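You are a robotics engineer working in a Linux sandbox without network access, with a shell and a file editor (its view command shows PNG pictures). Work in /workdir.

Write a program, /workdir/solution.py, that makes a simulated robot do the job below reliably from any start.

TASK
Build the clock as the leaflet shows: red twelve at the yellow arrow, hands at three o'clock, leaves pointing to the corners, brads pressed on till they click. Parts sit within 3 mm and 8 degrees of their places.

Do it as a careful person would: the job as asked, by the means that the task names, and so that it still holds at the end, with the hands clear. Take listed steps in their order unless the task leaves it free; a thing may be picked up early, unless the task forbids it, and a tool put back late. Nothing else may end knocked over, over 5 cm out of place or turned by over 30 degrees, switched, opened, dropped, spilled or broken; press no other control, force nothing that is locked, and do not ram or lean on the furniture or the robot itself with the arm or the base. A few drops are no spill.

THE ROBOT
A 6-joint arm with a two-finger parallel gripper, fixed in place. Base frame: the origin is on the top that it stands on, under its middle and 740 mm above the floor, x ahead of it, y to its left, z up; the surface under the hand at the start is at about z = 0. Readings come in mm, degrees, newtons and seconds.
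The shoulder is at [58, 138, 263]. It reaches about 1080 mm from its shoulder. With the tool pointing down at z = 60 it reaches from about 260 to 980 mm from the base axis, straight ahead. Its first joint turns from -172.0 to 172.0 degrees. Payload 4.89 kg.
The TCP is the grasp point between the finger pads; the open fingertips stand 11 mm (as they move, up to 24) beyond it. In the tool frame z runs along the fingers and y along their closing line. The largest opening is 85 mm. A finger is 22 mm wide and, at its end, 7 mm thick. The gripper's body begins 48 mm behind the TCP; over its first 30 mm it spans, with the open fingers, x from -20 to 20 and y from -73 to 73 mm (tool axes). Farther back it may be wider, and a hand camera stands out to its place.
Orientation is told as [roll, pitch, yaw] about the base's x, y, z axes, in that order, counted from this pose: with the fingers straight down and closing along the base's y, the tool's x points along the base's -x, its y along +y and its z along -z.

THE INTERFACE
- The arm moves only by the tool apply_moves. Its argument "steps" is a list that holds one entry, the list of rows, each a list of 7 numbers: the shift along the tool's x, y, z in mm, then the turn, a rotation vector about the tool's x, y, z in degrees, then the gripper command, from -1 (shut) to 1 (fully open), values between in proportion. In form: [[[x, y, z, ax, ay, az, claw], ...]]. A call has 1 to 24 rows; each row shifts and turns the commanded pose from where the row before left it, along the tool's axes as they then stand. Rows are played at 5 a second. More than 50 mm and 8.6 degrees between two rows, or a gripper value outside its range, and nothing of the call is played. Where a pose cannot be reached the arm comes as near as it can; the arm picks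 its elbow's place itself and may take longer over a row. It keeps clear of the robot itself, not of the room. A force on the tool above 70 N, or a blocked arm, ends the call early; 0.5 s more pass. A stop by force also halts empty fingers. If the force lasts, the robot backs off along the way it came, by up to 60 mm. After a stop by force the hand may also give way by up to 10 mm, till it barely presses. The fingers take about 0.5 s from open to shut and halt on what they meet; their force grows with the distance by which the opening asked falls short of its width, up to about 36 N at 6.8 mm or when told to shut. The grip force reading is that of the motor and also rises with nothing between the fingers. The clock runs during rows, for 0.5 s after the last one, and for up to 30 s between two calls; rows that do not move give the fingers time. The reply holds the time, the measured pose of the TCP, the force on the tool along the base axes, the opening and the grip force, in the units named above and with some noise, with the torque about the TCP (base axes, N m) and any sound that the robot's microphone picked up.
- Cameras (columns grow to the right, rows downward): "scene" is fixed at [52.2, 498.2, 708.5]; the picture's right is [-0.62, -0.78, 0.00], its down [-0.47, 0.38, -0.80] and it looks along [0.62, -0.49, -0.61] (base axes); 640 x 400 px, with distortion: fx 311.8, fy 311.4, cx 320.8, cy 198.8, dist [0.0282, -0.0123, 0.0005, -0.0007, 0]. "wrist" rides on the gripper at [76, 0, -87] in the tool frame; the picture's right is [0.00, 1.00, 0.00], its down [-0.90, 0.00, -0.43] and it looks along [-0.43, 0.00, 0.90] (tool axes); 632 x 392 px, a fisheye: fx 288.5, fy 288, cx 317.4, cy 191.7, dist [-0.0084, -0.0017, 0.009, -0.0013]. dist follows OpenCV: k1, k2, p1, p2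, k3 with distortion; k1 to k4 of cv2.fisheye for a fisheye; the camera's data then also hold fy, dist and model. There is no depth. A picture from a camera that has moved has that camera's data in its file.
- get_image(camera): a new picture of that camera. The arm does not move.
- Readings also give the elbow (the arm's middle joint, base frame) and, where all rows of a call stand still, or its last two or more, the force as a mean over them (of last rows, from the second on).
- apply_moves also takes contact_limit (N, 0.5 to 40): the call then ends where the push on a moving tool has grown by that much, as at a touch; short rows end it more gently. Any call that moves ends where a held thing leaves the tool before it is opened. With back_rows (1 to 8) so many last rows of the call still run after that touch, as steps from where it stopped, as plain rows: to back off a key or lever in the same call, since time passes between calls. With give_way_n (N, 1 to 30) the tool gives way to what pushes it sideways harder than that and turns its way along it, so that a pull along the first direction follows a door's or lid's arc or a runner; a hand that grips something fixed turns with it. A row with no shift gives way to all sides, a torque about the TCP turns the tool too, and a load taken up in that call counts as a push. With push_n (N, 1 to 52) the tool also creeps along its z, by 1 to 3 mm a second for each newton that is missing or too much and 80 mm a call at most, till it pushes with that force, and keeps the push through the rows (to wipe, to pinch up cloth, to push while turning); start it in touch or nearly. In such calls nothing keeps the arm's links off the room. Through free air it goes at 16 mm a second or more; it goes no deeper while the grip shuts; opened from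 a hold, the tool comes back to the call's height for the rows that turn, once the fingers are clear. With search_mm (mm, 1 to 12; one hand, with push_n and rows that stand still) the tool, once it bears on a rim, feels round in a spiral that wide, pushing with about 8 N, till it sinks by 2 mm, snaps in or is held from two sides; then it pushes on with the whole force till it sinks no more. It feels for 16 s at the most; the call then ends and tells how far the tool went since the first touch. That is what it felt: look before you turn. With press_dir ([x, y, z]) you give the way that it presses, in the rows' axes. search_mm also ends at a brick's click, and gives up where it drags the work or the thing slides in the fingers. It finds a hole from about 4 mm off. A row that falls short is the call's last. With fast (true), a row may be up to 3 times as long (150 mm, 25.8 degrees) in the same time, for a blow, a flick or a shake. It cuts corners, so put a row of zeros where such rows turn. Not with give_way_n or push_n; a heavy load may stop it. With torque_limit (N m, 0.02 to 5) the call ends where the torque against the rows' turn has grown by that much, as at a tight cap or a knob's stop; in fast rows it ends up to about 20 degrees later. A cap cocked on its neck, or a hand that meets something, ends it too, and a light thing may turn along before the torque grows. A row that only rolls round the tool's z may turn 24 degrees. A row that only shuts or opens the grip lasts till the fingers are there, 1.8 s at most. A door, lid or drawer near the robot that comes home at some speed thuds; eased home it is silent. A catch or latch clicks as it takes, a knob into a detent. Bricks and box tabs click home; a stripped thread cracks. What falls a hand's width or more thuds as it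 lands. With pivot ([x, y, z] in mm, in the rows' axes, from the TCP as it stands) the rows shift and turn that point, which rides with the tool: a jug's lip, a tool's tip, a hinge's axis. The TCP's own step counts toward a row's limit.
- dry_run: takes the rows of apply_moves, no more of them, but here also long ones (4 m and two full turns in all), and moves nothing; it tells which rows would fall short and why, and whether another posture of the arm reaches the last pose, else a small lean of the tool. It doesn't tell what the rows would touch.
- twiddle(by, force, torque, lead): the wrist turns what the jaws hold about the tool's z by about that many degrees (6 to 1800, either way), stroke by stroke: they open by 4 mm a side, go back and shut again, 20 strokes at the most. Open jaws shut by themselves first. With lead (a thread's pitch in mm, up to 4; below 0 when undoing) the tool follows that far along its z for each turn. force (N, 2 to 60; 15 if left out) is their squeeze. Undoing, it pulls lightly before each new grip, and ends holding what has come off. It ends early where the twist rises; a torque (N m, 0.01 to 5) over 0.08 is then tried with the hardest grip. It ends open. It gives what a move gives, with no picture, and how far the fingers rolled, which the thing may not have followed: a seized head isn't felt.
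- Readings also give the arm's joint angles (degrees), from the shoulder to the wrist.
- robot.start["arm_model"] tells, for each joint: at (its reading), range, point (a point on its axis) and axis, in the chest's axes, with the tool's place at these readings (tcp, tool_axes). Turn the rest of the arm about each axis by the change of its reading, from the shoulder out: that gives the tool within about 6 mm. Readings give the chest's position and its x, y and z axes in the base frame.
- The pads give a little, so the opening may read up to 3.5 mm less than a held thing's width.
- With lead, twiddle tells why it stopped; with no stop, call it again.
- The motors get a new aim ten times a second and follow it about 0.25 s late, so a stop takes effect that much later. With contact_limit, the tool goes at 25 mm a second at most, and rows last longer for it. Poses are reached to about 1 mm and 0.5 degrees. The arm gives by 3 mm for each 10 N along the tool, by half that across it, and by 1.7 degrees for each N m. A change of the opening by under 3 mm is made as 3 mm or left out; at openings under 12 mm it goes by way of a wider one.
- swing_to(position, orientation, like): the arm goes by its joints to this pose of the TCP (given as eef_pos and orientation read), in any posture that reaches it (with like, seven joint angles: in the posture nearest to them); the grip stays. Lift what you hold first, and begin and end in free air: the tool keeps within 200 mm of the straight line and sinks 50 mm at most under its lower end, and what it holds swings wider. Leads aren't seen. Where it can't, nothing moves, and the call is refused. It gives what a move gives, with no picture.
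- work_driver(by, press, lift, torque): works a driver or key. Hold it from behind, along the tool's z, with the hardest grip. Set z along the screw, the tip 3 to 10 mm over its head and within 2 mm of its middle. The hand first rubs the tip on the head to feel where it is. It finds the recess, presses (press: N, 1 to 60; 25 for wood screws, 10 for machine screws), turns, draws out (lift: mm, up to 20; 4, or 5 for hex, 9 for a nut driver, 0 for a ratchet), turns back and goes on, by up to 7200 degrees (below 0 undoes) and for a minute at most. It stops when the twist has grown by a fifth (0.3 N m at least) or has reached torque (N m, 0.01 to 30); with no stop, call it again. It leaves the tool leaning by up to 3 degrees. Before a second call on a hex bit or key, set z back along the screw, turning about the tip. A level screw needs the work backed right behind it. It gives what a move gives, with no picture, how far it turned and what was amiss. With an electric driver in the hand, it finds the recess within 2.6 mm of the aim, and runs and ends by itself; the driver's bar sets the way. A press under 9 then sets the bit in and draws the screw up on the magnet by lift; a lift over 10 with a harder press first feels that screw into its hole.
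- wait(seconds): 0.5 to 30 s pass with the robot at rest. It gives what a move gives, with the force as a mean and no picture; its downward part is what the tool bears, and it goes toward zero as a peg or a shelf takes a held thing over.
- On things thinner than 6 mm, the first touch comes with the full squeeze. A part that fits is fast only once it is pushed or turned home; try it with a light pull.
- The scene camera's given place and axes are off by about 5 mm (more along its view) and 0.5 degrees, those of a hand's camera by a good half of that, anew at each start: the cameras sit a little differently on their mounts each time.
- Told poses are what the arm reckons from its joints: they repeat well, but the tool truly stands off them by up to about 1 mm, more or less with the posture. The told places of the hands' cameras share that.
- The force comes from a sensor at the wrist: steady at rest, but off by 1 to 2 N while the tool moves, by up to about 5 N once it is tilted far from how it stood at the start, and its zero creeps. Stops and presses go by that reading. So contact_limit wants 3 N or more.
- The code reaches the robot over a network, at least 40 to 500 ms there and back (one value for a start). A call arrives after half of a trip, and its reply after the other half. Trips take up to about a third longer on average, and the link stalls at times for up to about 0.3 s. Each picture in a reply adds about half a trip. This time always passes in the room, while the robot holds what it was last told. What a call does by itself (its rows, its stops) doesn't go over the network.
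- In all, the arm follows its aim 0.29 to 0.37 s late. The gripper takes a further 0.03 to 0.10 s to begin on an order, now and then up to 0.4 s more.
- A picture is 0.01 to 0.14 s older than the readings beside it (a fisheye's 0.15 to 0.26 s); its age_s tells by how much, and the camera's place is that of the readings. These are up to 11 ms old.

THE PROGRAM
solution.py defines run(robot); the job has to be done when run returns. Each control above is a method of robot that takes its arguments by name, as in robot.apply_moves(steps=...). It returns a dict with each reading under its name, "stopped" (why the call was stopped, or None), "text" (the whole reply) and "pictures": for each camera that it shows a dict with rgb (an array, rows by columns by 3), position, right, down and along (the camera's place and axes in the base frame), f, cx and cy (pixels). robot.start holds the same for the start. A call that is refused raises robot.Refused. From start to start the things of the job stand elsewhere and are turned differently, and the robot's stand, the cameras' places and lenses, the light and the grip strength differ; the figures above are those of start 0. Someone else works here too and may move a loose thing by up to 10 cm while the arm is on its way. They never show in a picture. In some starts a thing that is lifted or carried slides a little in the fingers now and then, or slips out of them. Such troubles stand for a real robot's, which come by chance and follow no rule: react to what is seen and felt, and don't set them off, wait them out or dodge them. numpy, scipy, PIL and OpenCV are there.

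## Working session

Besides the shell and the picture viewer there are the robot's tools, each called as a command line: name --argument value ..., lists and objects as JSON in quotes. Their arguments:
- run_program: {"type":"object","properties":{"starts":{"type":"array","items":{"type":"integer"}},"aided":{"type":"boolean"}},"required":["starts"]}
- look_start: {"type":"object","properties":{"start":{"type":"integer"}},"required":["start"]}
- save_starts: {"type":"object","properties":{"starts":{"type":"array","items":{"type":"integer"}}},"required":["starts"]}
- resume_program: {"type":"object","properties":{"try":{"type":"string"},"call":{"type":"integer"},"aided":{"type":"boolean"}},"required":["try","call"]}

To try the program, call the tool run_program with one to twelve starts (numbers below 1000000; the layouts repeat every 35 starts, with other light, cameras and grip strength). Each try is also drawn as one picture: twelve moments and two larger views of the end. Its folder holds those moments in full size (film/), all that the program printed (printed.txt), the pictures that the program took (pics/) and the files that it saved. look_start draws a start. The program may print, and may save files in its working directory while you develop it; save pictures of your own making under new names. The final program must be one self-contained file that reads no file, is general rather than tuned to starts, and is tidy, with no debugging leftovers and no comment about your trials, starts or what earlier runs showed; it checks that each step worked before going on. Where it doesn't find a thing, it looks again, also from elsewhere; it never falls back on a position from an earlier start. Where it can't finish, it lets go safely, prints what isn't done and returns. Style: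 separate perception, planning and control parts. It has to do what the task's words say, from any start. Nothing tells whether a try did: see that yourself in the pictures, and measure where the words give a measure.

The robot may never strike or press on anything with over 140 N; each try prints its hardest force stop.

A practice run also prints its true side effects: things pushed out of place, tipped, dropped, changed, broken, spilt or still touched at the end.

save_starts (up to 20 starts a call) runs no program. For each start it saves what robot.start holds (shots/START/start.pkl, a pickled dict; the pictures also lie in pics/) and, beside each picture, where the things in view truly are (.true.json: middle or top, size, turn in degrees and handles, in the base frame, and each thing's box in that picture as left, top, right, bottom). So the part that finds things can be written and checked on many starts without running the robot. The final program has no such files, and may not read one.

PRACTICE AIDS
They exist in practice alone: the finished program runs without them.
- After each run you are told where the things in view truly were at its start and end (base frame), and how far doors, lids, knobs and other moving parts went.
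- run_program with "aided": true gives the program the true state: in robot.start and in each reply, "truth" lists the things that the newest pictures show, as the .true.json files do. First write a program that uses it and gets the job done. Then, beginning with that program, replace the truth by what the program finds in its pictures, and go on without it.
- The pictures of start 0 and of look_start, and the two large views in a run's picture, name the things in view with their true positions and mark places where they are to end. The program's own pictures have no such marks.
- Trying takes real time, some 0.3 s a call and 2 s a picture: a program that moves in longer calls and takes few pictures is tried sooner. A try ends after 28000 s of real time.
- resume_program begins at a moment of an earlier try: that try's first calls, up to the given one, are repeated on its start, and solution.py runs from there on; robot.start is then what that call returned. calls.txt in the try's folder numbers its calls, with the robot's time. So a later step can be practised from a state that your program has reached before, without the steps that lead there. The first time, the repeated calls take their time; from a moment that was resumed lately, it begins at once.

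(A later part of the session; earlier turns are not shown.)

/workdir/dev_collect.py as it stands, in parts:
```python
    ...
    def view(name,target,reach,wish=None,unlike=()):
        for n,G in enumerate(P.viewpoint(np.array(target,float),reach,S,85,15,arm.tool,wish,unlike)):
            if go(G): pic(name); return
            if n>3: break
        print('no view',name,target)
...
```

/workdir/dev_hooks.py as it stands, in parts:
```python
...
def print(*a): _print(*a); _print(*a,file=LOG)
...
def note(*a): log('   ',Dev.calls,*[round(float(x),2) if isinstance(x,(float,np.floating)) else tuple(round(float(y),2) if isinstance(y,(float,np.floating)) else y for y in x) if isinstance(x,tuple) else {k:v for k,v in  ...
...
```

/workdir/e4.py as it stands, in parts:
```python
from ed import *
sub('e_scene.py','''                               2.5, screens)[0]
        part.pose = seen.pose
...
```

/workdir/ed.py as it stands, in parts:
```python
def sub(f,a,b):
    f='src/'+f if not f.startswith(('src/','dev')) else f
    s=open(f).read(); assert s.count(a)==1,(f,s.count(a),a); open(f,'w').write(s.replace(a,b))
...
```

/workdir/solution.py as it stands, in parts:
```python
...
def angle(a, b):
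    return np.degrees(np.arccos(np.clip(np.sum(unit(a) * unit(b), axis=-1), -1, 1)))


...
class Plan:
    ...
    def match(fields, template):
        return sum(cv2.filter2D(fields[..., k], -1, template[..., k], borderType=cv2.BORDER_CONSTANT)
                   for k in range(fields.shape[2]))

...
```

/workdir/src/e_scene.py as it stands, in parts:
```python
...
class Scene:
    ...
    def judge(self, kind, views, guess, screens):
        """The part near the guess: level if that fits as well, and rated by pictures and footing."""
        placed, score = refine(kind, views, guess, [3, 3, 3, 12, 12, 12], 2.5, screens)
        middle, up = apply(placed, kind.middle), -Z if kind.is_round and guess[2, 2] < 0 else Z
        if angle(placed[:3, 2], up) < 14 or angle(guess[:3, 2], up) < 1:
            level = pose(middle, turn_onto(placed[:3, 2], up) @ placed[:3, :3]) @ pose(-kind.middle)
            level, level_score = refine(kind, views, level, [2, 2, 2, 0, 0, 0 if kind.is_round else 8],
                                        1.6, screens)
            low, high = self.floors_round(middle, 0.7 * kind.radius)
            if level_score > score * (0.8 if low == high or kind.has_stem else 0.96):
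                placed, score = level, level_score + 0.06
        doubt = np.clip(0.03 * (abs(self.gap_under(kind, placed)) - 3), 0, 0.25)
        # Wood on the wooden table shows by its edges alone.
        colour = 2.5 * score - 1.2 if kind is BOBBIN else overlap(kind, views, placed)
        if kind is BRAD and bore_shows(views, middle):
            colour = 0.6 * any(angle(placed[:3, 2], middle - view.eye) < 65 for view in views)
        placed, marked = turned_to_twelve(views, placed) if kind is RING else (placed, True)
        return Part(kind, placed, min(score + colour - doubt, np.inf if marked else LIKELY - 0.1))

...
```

```bash
cd /workdir && cat src/h_space.py src/c_parts.py src/b_hand.py
```

```text
# ======================================================================================
# Planning: free space, routes and viewpoints.
# ======================================================================================

class HeightMap:
    """The workplace as a map of heights, to test tool poses against."""

    ORIGIN, SIZE = np.array([-400.0, -1000.0]), (2000, 1700)
    COARSE = 5
    TALL = 2000.0

    def __init__(self):
        self.heights = np.zeros(self.SIZE, np.float32)
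        self._widened = {}

    def add(self, triangles):
        """Raises the map to the highest corner of each triangle."""
        corners = (triangles[..., :2] - self.ORIGIN).round().astype(np.int32)
        low = np.clip(corners.min(axis=(0, 1)), 0, None)
        high = np.maximum(corners.max(axis=(0, 1)) + 1, low)
        region = self.heights[low[1]:high[1], low[0]:high[0]]
        if region.size:
            layer, tops = np.zeros_like(region), triangles[..., 2].max(axis=1)
            for k in np.argsort(tops):
                cv2.fillConvexPoly(layer, corners[k] - low, float(tops[k]))
            np.maximum(region, layer, out=region)
        self._widened.clear()

    def at(self, points, margin=0):
        """The greatest height within the margin of each point."""
        cell = 1 if margin < 8 else self.COARSE
        if margin not in self._widened:
            heights = self.heights
            if cell > 1:
                heights = cv2.dilate(heights, np.ones((cell, cell), np.uint8))
                heights = np.ascontiguousarray(heights[cell // 2::cell, cell // 2::cell])
            size = 2 * round(margin / cell) + 1
            self._widened[margin] = cv2.dilate(
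                heights, cv2.getStructuringElement(cv2.MORPH_ELLIPSE, (size, size)))
        heights = self._widened[margin]
        index = ((points[..., :2] - self.ORIGIN + 0.5) / cell).astype(int)
        return heights[np.clip(index[..., 1], 0, heights.shape[0] - 1),
                       np.clip(index[..., 0], 0, heights.shape[1] - 1)]

    def clearance(self, tools, points, margin):
        """For each tool pose, how high the lowest of these points on the tool stays."""
        batches = (placed_by(batch, points) for batch in np.array_split(tools, len(tools) // 1000 + 1))
        return np.concatenate([(placed[..., 2] - self.at(placed, margin)).min(axis=1)
                               for placed in batches])


def pad_points(opening, gap=0.0):
    """Points on the fingertips, all the way from this opening to one that is a gap wider a side."""
    half, tip = opening / 2, fingertip(opening)
    pads = both_sides((-11, half, tip - 38), (11, half + 7 + gap, tip))
    points = np.concatenate([box_points(*pad, 3.2) for pad in pads])
    return points[(np.abs(points[:, 0]) > 10.9) | (points[:, 2] > tip - 0.1)]


def hand_points(opening):
    return np.concatenate([box_points(*part, 13) for part in finger_links(opening) + HAND_BODY])


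def placed_by(tools, points):
    return points @ tools[:, :3, :3].transpose(0, 2, 1) + tools[:, None, :3, 3]


def nearest_to_segment(points, start, end):
    """For each row, the least distance of its points from its segment."""
    along, points = (end - start)[:, None], points - start[:, None]
    share = np.clip(np.sum(points * along, axis=2) / np.sum(along * along, axis=2), 0, 1)
    return np.linalg.norm(points - share[..., None] * along, axis=2).min(axis=1)


def hand_clear(tools, space, opening):
    return space.clearance(tools, hand_points(opening), 7) > 4


def map_of(scene, but=None, low=False):
    """The heights of the workplace; walls are taken to stand close behind and beside the mat.

    For what stays low, there is room under the sides of the leaning leaflet."""
    space = HeightMap()
    space.add(stand_triangles())
    if scene.mat is not None:
        x, y = MAT_HALF
        space.add(apply(scene.mat, sheet(rectangle(MAT_HALF))))
        for near, far in (((-2000, y + 230), (2000, 2000)), ((-2000, -y), (-x - 200, 2000))):
            space.add(apply(scene.mat, box((*near, 0), (*far, HeightMap.TALL))))
        (width, length), lean = LEAFLET_HALF, np.radians(LEAFLET_LEAN)
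        for up in np.arange(0, 2 * length, 8.0):
            top, back = 6 + (up + 8) * np.cos(lean), 2 * length * np.sin(lean) + 30
            half = width - 40 if low and top > 80 else width + 2
            front = up * np.sin(lean) - 2
            space.add(apply(scene.leaflet, box((-half, front, 0),
                                               (half, front + 6 if low and top <= 80 else back, top))))
    if scene.plaque is not None:
        space.add(apply(scene.plaque, np.concatenate(PLAQUE_SOLID)))
    for T, half in zip(scene.racks, RACK_HALVES):
        space.add(apply(T, rack_solid(half)))
    for part in scene.parts:
        if part is not but:
            space.add(part.solid)
    return space


class Planner:
    """Chooses tool poses that the arm reaches without touching anything, and ways to them."""

    LINK_RADIUS = 62
    UNSEEN = 48.0    # how high a part may reach that lies where none is known

    def __init__(self, kinematics):
        self.kinematics = kinematics

    def postures(self, tools, space, opening):
        """For each pose the joints, whether the arm takes it without coming near itself, and
        whether its links and the hand's body stay clear of the workplace."""
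        joints, reached = self.kinematics.inverse(tools)
        _, points, axes = self.kinematics.forward(joints)
        hand = placed_by(tools, hand_points(opening))
        wrist = np.stack([tools[:, :3, 3] - length * tools[:, :3, 2]
                          for length in (170, 205, 245, 280)] + [points[:, 4]], axis=1)
        elbow = points[:, 2] + 131 * axes[:, 1]
        for start, end, room in ((points[:, 0], points[:, 1], 143), (points[:, 1], elbow, 135)):
            reached &= nearest_to_segment(hand, start, end) > 90
            reached &= nearest_to_segment(wrist, start, end) > room
        forearm = np.linspace(points[:, 3], points[:, 2], 6, axis=1)
        links = np.concatenate([forearm, wrist[:, [0, 2, 4]]], axis=1)
        room = (links[..., 2] - space.at(links, self.LINK_RADIUS)).min(axis=1)
        return joints, reached, (room > self.LINK_RADIUS) & hand_clear(tools, space, opening)

    def arm_clear(self, tools, space, opening):
        """Which poses are in reach with the hand's body and the arm's links clear."""
        good = hand_clear(tools, space, opening)
        if good.any():
            _, reached, clear = self.postures(tools[good], space, opening)
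            good[good] = reached & clear
        return good

    def sweep(self, start, goal):
        """Poses from start to goal, turning the way round that the last joint allows."""
        joints = self.kinematics.inverse(np.array([start, goal]))[0]
        swing = joints[1] - joints[0]
        spin = swing[0] - swing[-1]
        spin += wrap(yaw_of(goal) - yaw_of(start) - spin)
        lean = angle(start[:3, 2], goal[:3, 2])
        count = int(max(distance(start, goal) / 36, np.hypot(spin, lean) / 6.5)) + 1
        return np.array([tool_pose(start[:3, 3] + share * (goal[:3, 3] - start[:3, 3]),
                                   yaw_of(start) + share * spin,
                                   start[:3, 2] + share * (goal[:3, 2] - start[:3, 2]))
                         for share in np.linspace(0, 1, count + 1)[1:]])

    def routes(self, start, goal, space, opening, gap, load):
        """Yields free ways between two poses: straight, over the top, or by way of the middle.

        The arm may rise out of a tight spot, and work its way out of a strained posture."""
        def lifted(T, height):
            return shifted(T, max(0, height - T[2, 3]) * Z)

        def middle(T):
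            base = self.kinematics.points[0] * (1, 1, 0)
            position = base + 400 * unit((T[:3, 3] - base) * (1, 1, 0)) + T[2, 3] * Z
            return tool_pose(position, yaw_of(T))

        ways = [[]]
        for heights in ((75, 95, 115, 140), (175, 215, 335)):
            ends = [(lifted(start, height), lifted(goal, height)) for height in heights]
            ways += [[up, down] for up, down in ends]
            for up, down in ends[1:]:
                ways += [[up, middle(up), down], [up, middle(down), down],
                         [up, middle(up), middle(down), down], [middle(up), middle(down)],
                         [middle(up), down], [up, middle(down)]]
        tips = np.vstack([pad_points(opening), load])
        least = min(gap, space.clearance(np.array([start, goal]), tips, 5).min() - 1)
        for stations in ways:
            stations = [start] + stations + [goal]
            way = np.concatenate([self.sweep(a, b) for a, b in zip(stations, stations[1:])])
            fine = np.array([blend(a, b, share) for a, b in zip([start, *way], way)
                             for share in (0.25, 0.5, 0.75, 1)])
            aside = np.minimum(*(np.linalg.norm((fine - end)[:, :2, 3], axis=1) for end in (start, goal)))
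            low = placed_by(fine, tips)[..., 2].min(axis=1) < self.UNSEEN
            if ((space.clearance(fine, tips, 5) < np.where(aside > 15, gap, least))
                    | (low & (aside > 15))).any():
                continue
            poses = np.array([start, *way])
            joints, reached, clear = self.postures(poses, space, opening)
            reached |= ~np.logical_or.accumulate(reached)
            clear |= [np.linalg.norm((T - start)[:2, 3]) + np.linalg.norm(turn_between(T, start)) < 8
                      for T in poses]
            if (reached & clear).all() and np.abs(np.diff(joints, axis=0)).max() < 40:
                yield way

    def viewpoint(self, target, reach, space, opening, gap, now, wish=None, unlike=()):
        """A tool pose from which the hand camera sees the target from about that far.

        wish is the line of sight that is preferred; those in unlike are to be avoided."""
        candidates, costs, sights = [], [], []
        for yaw in np.arange(-180, 180, 15.0):
            forward, left = turn(Z, yaw) @ X, turn(Z, yaw) @ Y
            for pitch, roll in ((0, 0), (12, 0), (25, 0), (40, 0), (-14, 0), (-28, 0), (-42, 0),
                                (0, 20), (0, -20), (-20, 20), (-20, -20), (20, 20), (20, -20)):
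                direction = -Z + np.tan(np.radians(pitch)) * forward + np.tan(np.radians(roll)) * left
                T = tool_pose((0, 0, 0), yaw, direction)
                for slant, longer in ((28, 1), (10, 1), (22, 1.25), (0, 1.25), (10, 1.6)):
                    sight = T[:3, :3] @ turn(Y, -slant) @ Z
                    position = target - longer * reach * sight - T[:3, :3] @ CAMERA_PLACE
                    candidates.append(shifted(T, position))
                    sights.append(sight)
                    costs.append(np.hypot(pitch, roll) / 30 + 4 * (longer - 1) + (28 - slant) / 60)
        candidates, costs, sights = np.array(candidates), np.array(costs), np.array(sights)
        costs += np.abs(wrap(yaw_of(candidates) - yaw_of(now))) / 250
        costs += np.clip(angle(sights, -Z) - 45, 0, None) / 8
        if wish is not None:
            costs += angle(sights, wish) / 12
        for other in unlike:
            costs += np.clip(42 - angle(sights, other), 0, None) / 8
        for back in (25, 45, 70):
            blocker = target - back * sights
            costs += 3 * (space.at(blocker) > blocker[:, 2] + 2)
        order = np.argsort(costs)
        for batch in np.array_split(order, 12):
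            batch = batch[space.clearance(candidates[batch], pad_points(opening), 5) > gap]
            yield from candidates[batch[self.arm_clear(candidates[batch], space, opening)]]
# ======================================================================================
# The kit: what its parts look like, where they are held and where they belong.
# A part's z runs along its bore or stem, from the face that it rests on when in place.
# ======================================================================================

# Log-chroma against the mat, its spread along and across the hue, and the log-lightness.
COLOURS = {
    "mat": ((0.0, 0.001), 0.045, 0.04, (-9, 9)),
    "white": ((0.07, 0.03), 0.045, 0.04, (-0.8, 9)),
    "silver": ((0.06, 0.01), 0.04, 0.05, (-1.0, 9)),
    "mirror": ((0.06, 0.01), 2.0, 2.0, (-9, 9)),
    "cream": ((0.10, 0.12), 0.09, 0.04, (-0.8, 9)),
    "black": ((0.06, 0.06), 0.35, 0.2, (-9, -0.8)),
    "wood": ((0.26, 0.32), 0.16, 0.06, (-9, 9)),
    "teal": ((-0.68, 0.0), 0.38, 0.14, (-9, 9)),
    "gold": ((0.28, 0.84), 0.36, 0.09, (-9, 9)),
    "orange": ((0.64, 0.59), 0.33, 0.1, (-9, 9)),
    "red": ((1.05, 0.1), 0.58, 0.2, (-9, 9)),
    "yellow": ((0.22, 0.95), 0.45, 0.13, (-9, 9)),
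    "blue": ((-0.3, -0.37), 0.28, 0.13, (-9, 9)),
    "green": ((-0.37, 0.72), 0.48, 0.24, (-9, 9)),
}

BORE = 3.7
STEM = 14.0


def tube(inner, outer, bottom, top, sides=24):
    return lathe([(inner, bottom), (outer, bottom), (outer, top), (inner, top), (inner, bottom)],
                 sides)


def rod(radius, bottom, top, sides=24, at=(0, 0, 0)):
    return lathe([(0, bottom), (radius, bottom), (radius, top), (0, top)], sides, at)


class Handle:
    """Where the jaws can take a part: closing along its y turned by any of the sides, round a point
    that lies the offset along that line. They bear on upright lines: (across, bottom, top).

    A handle that is taken endways closes along the part's z instead."""

    def __init__(self, width, lines, sides=range(0, 360, 15), offset=0.0, awkward=0.0, endways=False):
        self.width, self.offset, self.awkward = width, offset, awkward
        self.sides = spins(sides) @ pose(rotation=turn(X, 90 * endways))
        self.lines = [np.array([(across, offset, z) for z in np.arange(bottom + 0.25, top, 0.5)])
                      for across, bottom, top in lines]


class Kind:
    """A kind of part: the coloured pieces that one sees, and the solid that one can touch.

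    slack is how far the part's true outline may stray from that of its pieces, lying_tilt its tilt
    when it lies loose, and spot the radius of the patch of colour by which it is first noticed."""

    def __init__(self, name, pieces, handles, solid=None, middle=None, is_round=True, slack=0.3,
                 lying_tilt=0, is_soft=False, spot=None):
        self.name, self.handles, self.is_round, self.slack = name, handles, is_round, slack
        self.lying_tilt, self.is_soft, self.spot = lying_tilt, is_soft, spot
        self.colours = [colour for colour, _ in pieces]
        self.shape = Shape([triangles for _, triangles in pieces])
        self.solid = self.shape.triangles if solid is None else np.concatenate(solid)
        self.corners = np.unique(self.solid.reshape(-1, 3).round(2), axis=0)
        self.has_stem = self.corners[:, 2].min() < -1
        low, high = self.shape.vertices.min(axis=0), self.shape.vertices.max(axis=0)
        self.middle = (low + high) / 2 if middle is None else np.array(middle, float)
        self.radius = np.linalg.norm(self.shape.vertices - self.middle, axis=1).max()

    def squeezes(self, width):
        """The openings to ask for in turn, to hold the part where it is this wide: a soft one gently."""
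        if not self.is_soft:
            return [(width - 8) * (width > 22)]
        return width * np.array([0.91, 0.84, 0.765] if width > 30 else [0.68])


def gear(colour, inner, root, tip):
    pieces = [tube(inner, root, 0, 3.8, 36), lathe([(tip, 0), (tip, 3.8)], 36), tube(BORE, 7.8, 0, 12)]
    return Kind(f"{colour} gear", [(colour, piece) for piece in pieces],
                [Handle(16, [(0, 4, 12)]), Handle(2 * tip, [(0, 0, 4)], awkward=6)],
                [rod(tip, 0, 4), rod(8, 0, 12)], slack=0.4, spot=tip - 1.5)


def clock_hand(name, length, half_width, widest_at):
    outline = [(2.25, 6), (half_width, widest_at), (0, length), (-half_width, widest_at),
               (-2.25, 6)]
    blade_in_sight = Handle(14, [(0, 0, 9)], (255, 270, 285))
    return Kind(name, [("black", tube(BORE, 6.85, 0, 8.7)), ("black", prism(outline, 0.5, 2.2))],
                [blade_in_sight, Handle(14, [(0, 0, 9)], awkward=2)], middle=(0, 0, 4.5),
                is_round=False, spot=7)


def stem():
    return lathe([(0, -STEM), (1.5, -STEM), (3, 3 - STEM), (3, 0.5)], 12)


def flower(colour):
    head = lathe([(0, 6.2), (8.5, 6.2), (17.8, 10.7), (17.8, 11.7), (16, 15.2), (2.5, 19.5),
                  (0, 19.5)], 21)
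    return Kind(f"{colour} flower",
                [(colour, head), ("green", stem()), ("green", rod(6, 0.5, 6.2, 16))],
                [Handle(35, [(0, 6, 18)])], [stem(), rod(6, 0, 6, 12), rod(17.5, 6, 18)],
                (0, 0, 8), slack=1.0, lying_tilt=54)


def sprig():
    def blade(direction, length, half_width, heights):
        along = np.array([0.2, 0.4, 0.6, 0.8, 1, 0.8, 0.6, 0.4, 0.2])
        across = np.array([0.45, 0.66, 1, 0.85, 0, -0.85, -1, -0.66, -0.45])
        arch = np.polyval(np.polyfit((0.2, 0.6, 1), heights, 2), along)
        corners = np.stack([half_width * across, length * along, arch], axis=1)
        return "green", sheet(corners) @ turn(Z, direction).T

    def span(side):
        """The grip from the back of the hub to the rim of the fan."""
        across, along, _ = turn(Z, -side) @ fan
        return Handle(along + 26, [(0, 0, 9.5), (across, 4, 12)], [side], (along + 6) / 2,
                      6 + (side / 40) ** 2)

    hub, fan = lathe([(0, 0), (8, 0), (8, 11), (0, 14)]), np.array([0, 19, 0])
    blades = [blade(-1.5, 36, 6.55, (7, 9, 7)), blade(31.5, 28, 7, (6, 7.5, 8)),
              blade(-34.5, 28, 7, (6, 7.5, 8))]
    return Kind("leaf sprig", [("green", hub), ("green", stem()), *blades],
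                [Handle(16, [(0, 0, 13)]), *map(span, (-42, -28, -14, 14, 28, 42)),
                 Handle(2 * STEM, [(0, -2, 2)], (0, 180), awkward=8, endways=True),
                 Handle(6, [(0, -11, -2)], awkward=8),
                 Handle(3, [(0, -27, -19)], [0], 8.5, awkward=12, endways=True)],
                [stem(), rod(8, 0, 14), rod(17, 7, 10, at=fan)], (0, 9, 4), is_round=False, slack=0.6,
                lying_tilt=90, is_soft=True, spot=12)


RING = Kind("dial ring", [("cream", tube(43.5, 62, 0, 8, 72))],
            [Handle(20, [(0, 0, 8)], offset=52)])
TWELVE = (0, 53, 8)
BOBBIN = Kind("bobbin", [("wood", tube(BORE, 8, 0, 13))], [Handle(16, [(0, 0, 13)])])
TEAL_GEAR, GOLD_GEAR = gear("teal", 16.3, 20.7, 23.8), gear("gold", 20.2, 24.6, 27.7)
WHITE_GEAR, ORANGE_GEAR = gear("white", 12.1, 16.7, 19.8), gear("orange", 21.1, 25.5, 28.6)
HOUR_HAND = clock_hand("hour hand", 34, 5.3, 23.5)
MINUTE_HAND = clock_hand("minute hand", 53, 3.7, 38)
CLOCK_HANDS = (HOUR_HAND, MINUTE_HAND)
BRAD = Kind("brad", [("silver", lathe([(0, 7.2), (8.1, 7.2), (7.6, 9.2), (6.4, 10.8), (4.2, 11.7), (0, 12)])),
                     ("mirror", tube(3.2, 8, 0, 7.2))], [Handle(16, [(0, 0, 8)])])
BLUE_FLOWER, RED_FLOWER, YELLOW_FLOWER = flower("blue"), flower("red"), flower("yellow")
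SPRIG = sprig()
# The most striking kinds come first, so that duller ones are not sought where they lie.
KINDS = [RING, ORANGE_GEAR, GOLD_GEAR, TEAL_GEAR, BLUE_FLOWER, RED_FLOWER, YELLOW_FLOWER, SPRIG,
         WHITE_GEAR, MINUTE_HAND, HOUR_HAND, BOBBIN, BRAD]

# The plaque's frame lies in the middle of its face, y toward the yellow arrow.
PLAQUE_HALF, PLAQUE_THICKNESS = (130, 95), 20
BOSS_RADIUS, BOSS_HEIGHT = 43, 6
POSTS = {"teal": (-95.4, -58.0, 18), "gold": (-97.3, 52.2, 18), "white": (-55.1, 69.1, 31),
         "orange": (-88.4, -3.0, 31), "arbor": (0, 0, 34.5)}
EYELETS = [(60, 67.6), (98, 27), (98, -27), (60, -67.6), (108, 74.6), (108, -74.6)]


def rectangle(half, height=0):
    return [(sx * half[0], sy * half[1], height) for sx, sy in ((-1, -1), (1, -1), (1, 1), (-1, 1))]


def post(x, y, height):
    return lathe([(3, 0), (3, height - 2), (1.6, height), (0, height)], 12, (x, y, 0))


BOARD = box((*np.negative(PLAQUE_HALF), -PLAQUE_THICKNESS), (*PLAQUE_HALF, 0))
PLAQUE = Shape([BOARD, lathe([(BOSS_RADIUS, BOSS_HEIGHT), (0, BOSS_HEIGHT)], 64),
                sheet([(0, 66, 0.1), (9, 87, 0.1), (-9, 87, 0.1)]),
                *(lathe([(6.25, 0.1), (3.5, 0.1)], 16, (x, y, 0)) for x, y in EYELETS),
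                *(post(*place) for place in POSTS.values())], spacing=3)
PLAQUE_SOLID = [BOARD, rod(BOSS_RADIUS, 0, BOSS_HEIGHT + 1, 48),
                *(post(*place) for place in POSTS.values())]
ARROW = (0, 80, 0)


class Seat:
    """A part's place on the plaque; entry is how far above it the part first engages."""

    def __init__(self, name, kind, place, height, entry, yaw=None):
        self.name, self.kind, self.entry, self.any_turn = name, kind, entry, yaw is None
        self.pose = pose((*place[:2], height), turn(Z, yaw or 0))


def on_post(name, kind, post_name, height, yaw=None):
    return Seat(name, kind, POSTS[post_name], height, POSTS[post_name][2] - height, yaw)


# The seats in the leaflet's order.
SEATS = [
    Seat("dial ring", RING, (0, 0), 0, BOSS_HEIGHT + 3, yaw=0),
    on_post("bobbin for the white gear", BOBBIN, "white", 0),
    on_post("bobbin for the orange gear", BOBBIN, "orange", 0),
    on_post("teal gear", TEAL_GEAR, "teal", 0),
    on_post("gold gear", GOLD_GEAR, "gold", 0),
    on_post("white gear", WHITE_GEAR, "white", 13),
    on_post("orange gear", ORANGE_GEAR, "orange", 13),
    on_post("hour hand", HOUR_HAND, "arbor", 10, yaw=-90),
    on_post("minute hand", MINUTE_HAND, "arbor", 19, yaw=0),
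    on_post("brad of the teal gear", BRAD, "teal", 13),
    on_post("brad of the gold gear", BRAD, "gold", 13),
    on_post("brad of the white gear", BRAD, "white", 26),
    on_post("brad of the orange gear", BRAD, "orange", 26),
    on_post("brad of the hands", BRAD, "arbor", 29.5),
    Seat("blue flower", BLUE_FLOWER, EYELETS[0], 0, STEM),
    Seat("upper red flower", RED_FLOWER, EYELETS[1], 0, STEM),
    Seat("yellow flower", YELLOW_FLOWER, EYELETS[2], 0, STEM),
    Seat("lower red flower", RED_FLOWER, EYELETS[3], 0, STEM),
    Seat("upper leaves", SPRIG, EYELETS[4], 0, STEM, yaw=-47),
    Seat("lower leaves", SPRIG, EYELETS[5], 0, STEM, yaw=-133),
]
FREE_SWING = 120    # how far a sprig can be turned in its eyelet before it meets a flower
# The seats that are looked at once more at the end, in groups that lie close together.
AUDITS = [[SEATS[k] for k in group] for group in ((0, 7, 8), (14, 15, 18), (16, 17, 19))]

# The workplace: a mat, two wooden racks on it, and the leaflet leaning at its far edge.
MAT_HALF, MAT_TOP = (420, 170), 8.0
MAT = Shape([sheet(rectangle(MAT_HALF))], spacing=6)
RACK_HALVES, RACK_HEIGHT = [(125, 20), (55, 20)], 18.0
RACKS = [Shape([sheet(rectangle(half))], spacing=3) for half in RACK_HALVES]
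LEAFLET_HALF, LEAFLET_LEAN = (210.5, 151), 29
LEAFLET = Shape([(sheet(rectangle(LEAFLET_HALF)) + (0, LEAFLET_HALF[1], 0))
                 @ turn(X, 90 - LEAFLET_LEAN).T + 6 * Z], spacing=6)


def rack_solid(half):
    return box((-half[0], -half[1], -RACK_HEIGHT), (*half, 0))
# ======================================================================================
# The robot's hand and stand.
# ======================================================================================

WIDEST = 85.0
CAMERA_PLACE = np.array([76.0, 0.0, -87.0])
HAND_BODY = [((-20, -73, -95), (20, 73, -48)), ((-56, -42, -160), (42, 42, -88)),
             ((42, -20, -125), (100, 20, -78))]
STAND_PLATE = np.array([(-112, -218, 70), (150, 152, 101)])


def fingertip(opening):
    """How far the fingertips stand beyond the TCP."""
    return np.interp(opening, [0, 15, 30, 43, 60, 72, 85], [24, 24.2, 23.3, 21.8, 18.8, 15.6, 11])


def both_sides(low, high):
    return [(low, high), ((low[0], -high[1], low[2]), (high[0], -low[1], high[2]))]


def finger_links(opening):
    half, tip = opening / 2, fingertip(opening)
    return (both_sides((-14, half, tip - 58), (14, half + 28, tip - 38))
            + both_sides((-20, half, tip - 75), (20, min(73, half + 48), tip - 52)))


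def hand_boxes(opening):
    """What the hand covers in its own camera's picture."""
    half, tip = opening / 2, fingertip(opening)
    return (both_sides((-11.5, half - 0.5, tip - 38), (11.5, half + 9, tip + 0.8))
            + both_sides((-20, half - 2, -90), (20, half + 42, tip - 33))
            + [((-22, -40, -100), (24, 40, -46))])


def hand_triangles(opening):
    return np.concatenate([box(*part) for part in hand_boxes(opening)])


def stand_triangles():
    """The plate that the arm stands on, its shoulder and the camera mast."""
    return np.concatenate([box(STAND_PLATE[0] * (1, 1, 0), STAND_PLATE[1]),
                           lathe([(70, 0), (70, 330), (0, 330)], at=(60, 0, 0)),
                           lathe([(52, 0), (52, 900), (0, 900)], at=(-100, -165, 0))])
```

```bash
cd /workdir && cat t.py && cat ed.py && cat sl.py && cat src/a_geometry.py | head -60 && ls runs | tail -8 && grep -n "brad" runs/046_start15/*.txt | head -30 | cut -c1-220
```

```text
import lib; lib.note=lambda *a:None
from data import *
S,V=run_data('046_start15',474)
p=[p for p in S.parts if p.kind is BRAD and p.seat is None][0]
for ns in ((485,488),(478,),(493,),(334,337),(402,413)):
    f=S.fit(BRAD,[V[n] for n in ns],p.middle,11,p); print(ns,f.middle,f.tilt,f.quality)
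f=S.fit(BRAD,[V[n] for n in (485,488)],p.middle,11,p); p.pose=f.pose
P=Planner(Kinematics(V.C[474]['start'])); G=GraspPlanner(P); space=map_of(S,p)
for g in G.resting_places(p,S.mat,space):
    t=first(G.transfers(p,g,space)); print(t and (angle((p.pose@t.grasp)[:3,2],-Z),angle(t.goal[:3,2],Z),t.short))
def sub(f,a,b):
    f='src/'+f if not f.startswith(('src/','dev')) else f
    s=open(f).read(); assert s.count(a)==1,(f,s.count(a),a); open(f,'w').write(s.replace(a,b))
def between(f,a,b,new):
    f='src/'+f if not f.startswith(('src/','dev')) else f
    s=open(f).read(); i=s.index(a); j=s.index(b,i) if b else len(s); open(f,'w').write(s[:i]+new+s[j:])
import sys,re
for r in sys.argv[1:]:
    out=''
    for l in open(f'runs/{r}/log.txt'):
        w=l.split()
        if l.startswith('=='): out+='\n'+' '.join(w[1:-2])+': '
        elif ' take ' in l:
            m=re.search(r'\] ([\d.]+) w ([\d.]+) [\d.]+ tilt ([\d.]+) ([\d.]+).* short ([\d.]+)',l); out+='| T%.0f w%.0f %.0f>%.0f s%.0f '%tuple(map(float,m.groups()))
        elif ' grip ' in l and w[1]=='grip': out+='g%s/%s '%(w[2],w[3])
        elif ' after ' in l: out+='['+l.split('T:')[-1].strip().replace('  ',' ').replace('yaw','y').replace('tilt ','t').replace('[','').replace(']','')+'] '
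        elif ' height ' in l: out+='h%s '%w[2]
        elif 'set down' in l: out+='down '
        elif 'turned' in l: out+='turned '
        elif ' shove ' in l: out+='shove '
        elif 'left the tool' in l: out+='(left) '
        elif 'out of reach' in l: out+='(reach) '
        elif not l.startswith(' '): out+='<'+l.strip().split(': ')[-1][:40]+'> '
    print(r,out)
import contextlib
import functools
import itertools

import cv2
import numpy as np
from scipy import ndimage, sparse
from scipy.spatial.transform import Rotation

# ======================================================================================
# Geometry.  Lengths are in mm, angles in degrees, poses are 4 x 4 matrices.
# ======================================================================================

X, Y, Z = np.eye(3)
TOOL_DOWN = np.diag([-1.0, 1.0, -1.0])


def first(options):
    return next(iter(options), None)


def unit(v):
    v = np.asarray(v, float)
    return v / (np.linalg.norm(v, axis=-1, keepdims=True) + 1e-12)


def turn(axis, degrees):
    return Rotation.from_rotvec(unit(axis) * np.radians(degrees)).as_matrix()


def turn_onto(a, b):
    """The smallest rotation that takes direction a to direction b."""
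    axis = np.cross(a, b)
    if np.linalg.norm(axis) < 1e-9:
        axis = np.cross(a, X if abs(unit(a)[0]) < 0.9 else Y)
    return turn(axis, angle(a, b))


def angle(a, b):
    return np.degrees(np.arccos(np.clip(np.sum(unit(a) * unit(b), axis=-1), -1, 1)))


def heading(v):
    return np.degrees(np.arctan2(v[1], v[0]))


def wrap(degrees):
    return (degrees + 180) % 360 - 180


def pose(position=(0, 0, 0), rotation=None):
    T = np.eye(4)
    T[:3, 3] = position
    if rotation is not None:
        T[:3, :3] = rotation
    return T


def spins(degrees):
    return np.array([pose(rotation=turn(Z, a)) for a in degrees])
044_start13
045_start13
046_start15
046_start17
046_start18
046_start19
046_start20
046_start21
runs/046_start15/log.txt:143:== #293 brad of the teal gear t=446 cpu=102
runs/046_start15/log.txt:144:    293 take brad [643.59  34.68   7.82] 0.0 w 16 5.5 tilt 0.0 0.01 tip [0.  0.  1.5] short 0.0
runs/046_start15/log.txt:176:brad of the teal gear: the part is not in its seat
runs/046_start15/log.txt:177:brad of the teal gear: there is no way to grip the part
runs/046_start15/log.txt:178:    349 take brad [564.02 -35.44   7.95] 0.0 w 16 5.5 tilt 0.0 0.01 tip [0.  0.  1.5] short 0.0
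runs/046_start15/log.txt:195:== #378 brad of the gold gear t=562 cpu=114
runs/046_start15/log.txt:196:    378 take brad [ 467.22 -128.4     8.47] 0.0 w 16 5.5 tilt 0.0 0.01 tip [0.  0.  1.5] short 0.0
runs/046_start15/log.txt:218:== #409 brad of the white gear t=601 cpu=116
runs/046_start15/log.txt:219:    409 take brad [530.45 -69.27   7.34] 0.0 w 16 5.5 tilt 0.0 0.01 tip [0.  0.  2.5] short 0.0
runs/046_start15/log.txt:238:== #447 brad of the orange gear t=650 cpu=118
runs/046_start15/log.txt:239:    447 take brad [621.54   7.46   7.96] 0.0 w 16 5.5 tilt 0.0 0.01 tip [0.  0.  1.5] short 0.0
runs/046_start15/log.txt:256:== #474 brad of the hands t=688 cpu=120
runs/046_start15/log.txt:257:    474 take brad [526.95  85.93  31.58] 0.0 w 16 2.5 tilt 0.0 0.01 tip [2.   3.46 3.5 ] short 0.0
runs/046_start15/log.txt:261:brad of the hands: the jaws did not close on the part as planned
runs/046_start15/log.txt:262:    488 take brad [527.08  86.05  31.44] 0.0 w 16 2.5 tilt 0.0 0.01 tip [0.  4.  3.5] short 0.0
runs/046_start15/log.txt:313:brad of the hands: the part did not go into its seat
runs/046_start15/log.txt:314:    560 take brad [596.81 210.57  11.23] 0.0 w 16 5.5 tilt 0.0 0.01 tip [ 0.   0.  -0.5] short 0.0
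runs/046_start15/log.txt:363:brad of the hands: the part did not go into its seat
runs/046_start15/log.txt:364:    635 take brad [555.13 254.92  11.61] 0.0 w 16 5.5 tilt 0.0 0.01 tip [ 0.   0.  -0.5] short 0.0
runs/046_start15/log.txt:411:brad of the hands: the part did not go into its seat
runs/046_start15/log.txt:412:    705 take brad [545.8  308.45  11.15] 0.0 w 16 5.5 tilt 0.0 0.01 tip [ 0.   0.  -0.5] short 0.0
runs/046_start15/log.txt:459:brad of the hands: the part did not go into its seat
runs/046_start15/log.txt:460:    775 take brad [556.17 253.25  11.24] 0.0 w 16 5.5 tilt 0.0 0.01 tip [ 0.   0.  -0.5] short 0.0
runs/046_start15/log.txt:507:brad of the hands: the part did not go into its seat
runs/046_start15/log.txt:508:    846 take brad [546.84 308.52  11.54] 0.0 w 16 5.5 tilt 0.0 0.01 tip [ 0.   0.  -0.5] short 0.0
runs/046_start15/log.txt:555:brad of the hands: the part did not go into its seat
runs/046_start15/log.txt:556:    915 take brad [556.15 254.37  11.28] 0.0 w 16 5.5 tilt 0.0 0.01 tip [ 0.   0.  -0.5] short 0.0
runs/046_start15/log.txt:606:brad of the hands: the part did not go into its seat
runs/046_start15/log.txt:607:    988 take brad [545.16 308.58  11.52] 0.0 w 16 5.5 tilt 0.0 0.01 tip [ 0.   0.  -0.5] short 0.0
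runs/046_start15/log.txt:655:brad of the hands: the part did not go into its seat
```

```bash
cd /workdir && cp -r src src_v31 && python3 - <<'P'
from ed import *
sub('e_scene.py','''            colour = 0.6 * any(angle(placed[:3, 2], middle - view.eye) < 65 for view in views)
''','''            facing = any(angle(placed[:3, 2], middle - view.eye) < 65 for view in views)
            colour = facing * (0.6 if angle(placed[:3, 2], -Z) < 1 else 0.3)
''')
P
cat > final.py <<'P'
# builds the tidy solution.py: the sources without their note(...) lines
import glob,re
parts=[]
for f in sorted(glob.glob('src/[a-z]_*.py')):
    parts.append('\n'.join(l for l in open(f).read().strip('\n').split('\n') if not re.match(r'\s*note\(',l)))
s='\n\n\n'.join(parts)+'\n'
assert 'note(' not in s and 'truth' not in s
open('solution.py','w').write(s); compile(s,'solution.py','exec'); print(len(s.split('\n')),'lines')
P
./build.sh && OMP_NUM_THREADS=1 python3 t.py; python3 final.py
```

```text
(485, 488) [528.79  83.34  33.1 ] 153.56653123956139 0.6273374187345117
(478,) [532.2   94.47  22.2 ] 51.479172587129156 0.4102738790210799
(493,) [528.37  75.62  23.11] 56.943291507257776 0.42478612003658167
(334, 337) [527.23  85.19  34.31] 179.99983793585977 0.9846316146230124
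(402, 413) [534.02  90.3   30.67] 179.99983794035762 0.9573852363782684
None
None
None
2626 lines
```

run_program --starts '[127]'

```text
start 127: the program ran to its end; ended at 3179 s after 1312 calls; force stops 0; side effects: none; picture: runs/047_start127/film.png
truly, at the start (base frame, mm): clock plaque middle [442.0, 53.0, 35.0], turned -135.0 degrees; cream dial ring middle [283.0, -120.0, 12.0], turned -95.0 degrees; short hour hand middle [565.0, 218.0, 13.0], turned -45.0 degrees; long minute hand middle [632.0, 285.0, 12.0], turned -45.0 degrees; gold gear middle [682.0, 95.0, 14.0], turned -135.0 degrees; teal gear middle [619.0, 159.0, 14.0], turned -135.0 degrees; orange gear middle [661.0, 223.0, 14.0], turned 106.0 degrees; white gear middle [867.0, 226.0, 13.0], turned 75.0 degrees; wooden bobbin middle [796.0, 312.0, 7.0], turned 33.0 degrees; red cast flower middle [418.0, -286.0, 16.0], turned 1.0 degrees; yellow cast flower middle [362.0, -318.0, 16.0], turned 101.0 degrees; red cast flower middle [264.0, -294.0, 19.0], turned 104.0 degrees; blue cast flower middle [435.0, -166.0, 28.0], turned -135.0 degrees; green leaf sprig middle [173.0, -193.0, 26.0], turned 135.0 degrees; green leaf sprig middle [310.0, -406.0, 15.0], turned 86.0 degrees; silver brad middle [633.0, 32.0, 14.0], turned -135.0 degrees
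truly, at the end (base frame, mm): clock plaque middle [442.0, 53.0, 35.0], turned -135.0 degrees; cream dial ring middle [269.0, -184.0, 23.0], turned 4.0 degrees; gold gear middle [682.0, 95.0, 14.0], turned -135.0 degrees; teal gear middle [619.0, 159.0, 14.0], turned -135.0 degrees; orange gear middle [661.0, 223.0, 14.0], turned 106.0 degrees; red cast flower middle [418.0, -286.0, 16.0], turned 1.0 degrees; yellow cast flower middle [362.0, -318.0, 16.0], turned 101.0 degrees; red cast flower middle [264.0, -294.0, 19.0], turned 104.0 degrees; blue cast flower middle [435.0, -166.0, 28.0], turned -135.0 degrees; green leaf sprig middle [173.0, -193.0, 26.0], turned 135.0 degrees; green leaf sprig middle [310.0, -406.0, 15.0], turned 86.0 degrees; silver brad middle [512.0, -41.0, 14.0], turned 91.0 degrees; silver brad middle [485.0, -112.0, 14.0], turned -172.0 degrees; leaf holder middle [209.0, -209.0, 17.0], turned -45.0 degrees; flower holder middle [361.0, -240.0, 17.0], turned -135.0 degrees; clock project board middle [463.0, 32.0, 4.0], turned -135.0 degrees
dial ring: the part does not seem to lie as it did
dial ring: the part does not seem to lie as it did
dial ring: the part does not seem to lie as it did
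dial ring: the part does not seem to lie as it did
dial ring: the part does not seem to lie as it did
dial ring: the part does not seem to lie as it did
dial ring: the jaws did not close on the part as planned
dial ring: the part does not seem to lie as it did
dial ring: the part does not seem to lie as it did
dial ring: the part does not seem to lie as it did
dial ring: the jaws did not close on the part as planned
dial ring: the part does not seem to lie as it did
dial ring: the part does not seem to lie as it did
dial ring: the jaws did not close on the part as planned
dial ring: the part does not seem to lie as it did
Not finished: the dial ring could not be put in place. Still to be put in place: dial ring, bobbin for the white gear, bobbin for the orange gear, teal gear, gold gear, white gear, orange gear, hour hand, minute hand, brad of the teal gear, brad of the gold gear, brad of the white gear, brad of the orange gear, brad of the hands, blue flower, upper red flower, yellow flower, lower red flower, upper leaves, lower leaves.
```

View /workdir/runs/047_start127/film.png

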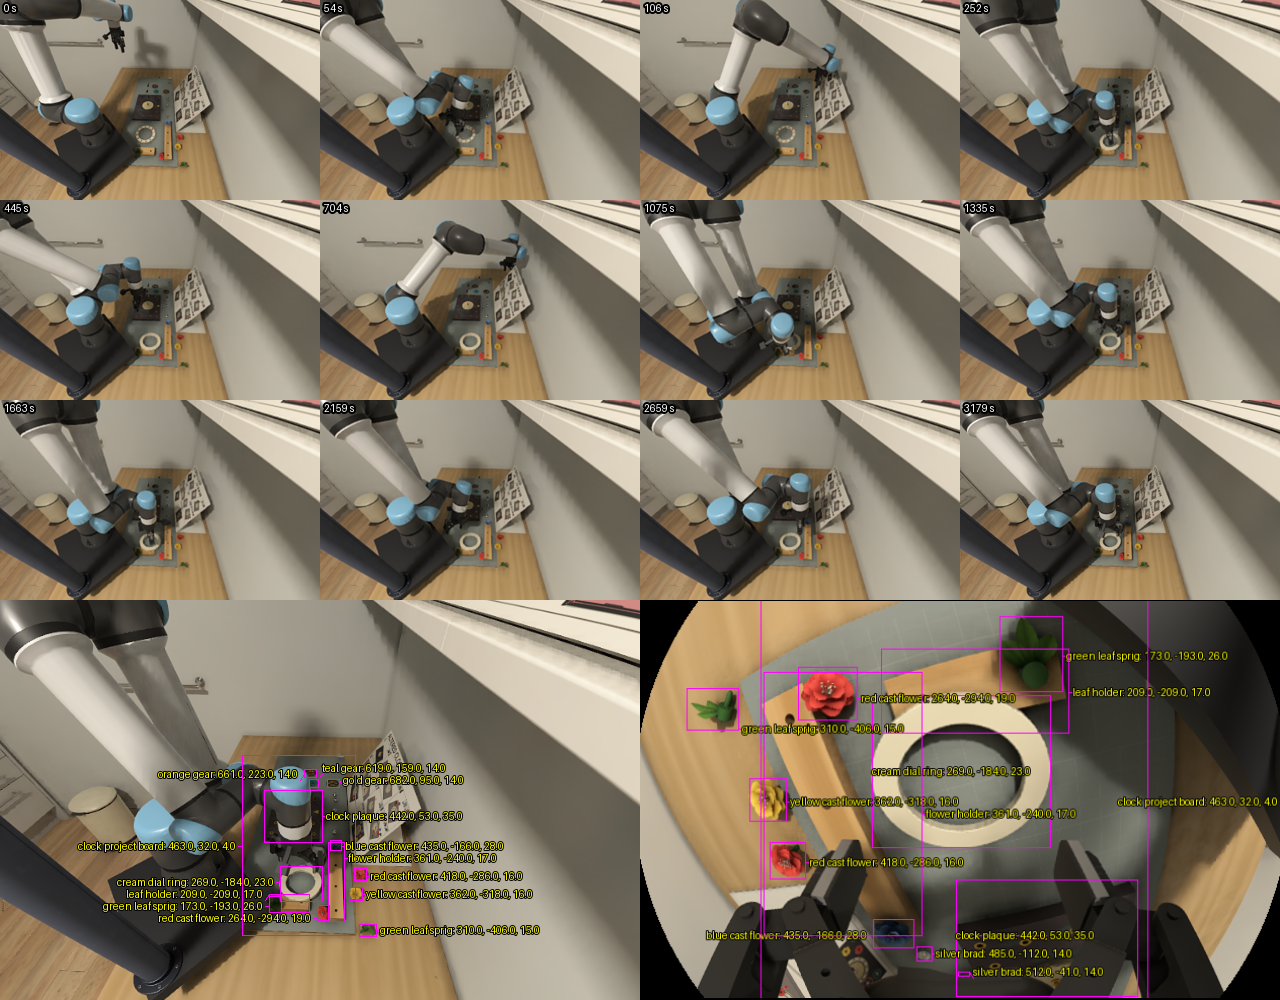

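```bash
cd /workdir && head -150 runs/047_start127/calls.txt | cut -c1-150 | tail -100; ls runs/047_start127/pics | head -80 | tr '\n' ' '
```

```text
51 80.5 s apply_moves
52 80.9 s get_image
53 81.6 s dry_run
54 84.0 s apply_moves
55 84.4 s get_image
56 85.1 s dry_run
57 87.5 s apply_moves
58 87.9 s get_image
59 88.6 s dry_run
60 91.0 s apply_moves
61 91.4 s get_image
62 92.1 s dry_run
63 94.3 s apply_moves
64 94.7 s get_image
65 95.5 s dry_run
66 98.8 s apply_moves
67 99.2 s get_image
68 99.9 s dry_run
69 102.3 s apply_moves
70 102.7 s get_image
71 103.4 s dry_run
72 105.8 s apply_moves
73 106.2 s get_image
74 107.0 s dry_run
75 112.4 s apply_moves
76 112.8 s get_image
77 113.5 s dry_run
78 115.7 s apply_moves
79 116.1 s get_image
80 146.7 s dry_run
81 151.9 s apply_moves
82 152.2 s get_image
83 153.1 s dry_run
84 158.3 s apply_moves
85 158.7 s get_image
86 164.2 s apply_moves
87 164.7 s dry_run
88 167.3 s apply_moves
89 167.7 s get_image
90 170.8 s apply_moves
91 172.2 s apply_moves
92 173.6 s apply_moves
93 175.6 s apply_moves
94 176.9 s apply_moves
95 177.4 s dry_run
96 182.4 s apply_moves
97 184.9 s apply_moves
98 186.9 s apply_moves
99 188.9 s apply_moves
100 191.2 s apply_moves
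101 191.8 s dry_run
102 196.2 s apply_moves
103 196.6 s get_image
104 197.4 s dry_run
105 203.5 s apply_moves
106 205.5 s apply_moves
107 205.8 s get_image
108 217.7 s dry_run
109 219.3 s apply_moves
110 219.7 s get_image
111 220.4 s dry_run
112 226.2 s apply_moves
113 230.8 s apply_moves
114 231.2 s get_image
115 234.4 s dry_run
116 236.2 s apply_moves
117 236.6 s get_image
118 237.4 s dry_run
119 242.2 s apply_moves
120 242.6 s get_image
121 251.6 s dry_run
122 255.0 s apply_moves
123 255.4 s get_image
124 256.2 s dry_run
125 262.0 s apply_moves
126 266.6 s apply_moves
127 267.0 s get_image
128 296.3 s dry_run
129 298.1 s apply_moves
130 298.4 s get_image
131 299.2 s dry_run
132 304.0 s apply_moves
133 304.4 s get_image
134 310.5 s apply_moves
135 312.7 s apply_moves
136 313.2 s dry_run
137 319.0 s apply_moves
138 319.4 s get_image
139 322.0 s apply_moves
140 322.6 s dry_run
141 324.8 s apply_moves
142 325.2 s get_image
143 325.9 s dry_run
144 330.7 s apply_moves
145 331.1 s get_image
146 338.0 s dry_run
147 340.0 s apply_moves
148 340.4 s get_image
149 341.2 s dry_run
150 346.0 s apply_moves
000_scene.json 000_scene.png 000_wrist.json 000_wrist.png 004_wrist.json 004_wrist.png 008_wrist.json 008_wrist.png 012_wrist.json 012_wrist.png 016_wrist.json 016_wrist.png 020_wrist.json 020_wrist.png 024_wrist.json 024_wrist.png 028_wrist.json 028_wrist.png 031_wrist.json 031_wrist.png 035_wrist.json 035_wrist.png 039_wrist.json 039_wrist.png 042_wrist.json 042_wrist.png 046_wrist.json 046_wrist.png 050_wrist.json 050_wrist.png 053_wrist.json 053_wrist.png 057_wrist.json 057_wrist.png 060_wrist.json 060_wrist.png 064_wrist.json 064_wrist.png 067_wrist.json 067_wrist.png 071_wrist.json 071_wrist.png 074_wrist.json 074_wrist.png 078_wrist.json 078_wrist.png 081_wrist.json 081_wrist.png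 085_wrist.json 085_wrist.png 089_wrist.json 089_wrist.png 093_wrist.json 093_wrist.png 096_wrist.json 096_wrist.png 1000_wrist.json 1000_wrist.png 1003_wrist.json 1003_wrist.png 1006_wrist.json 1006_wrist.png 1009_wrist.json 1009_wrist.png 100_wrist.json 100_wrist.png 1012_wrist.json 1012_wrist.png 1015_wrist.json 1015_wrist.png 1019_wrist.json 1019_wrist.png 1022_wrist.json 1022_wrist.png 1025_wrist.json 1025_wrist.png 1028_wrist.json 1028_wrist.png 1031_wrist.json 1031_wrist.png 
```

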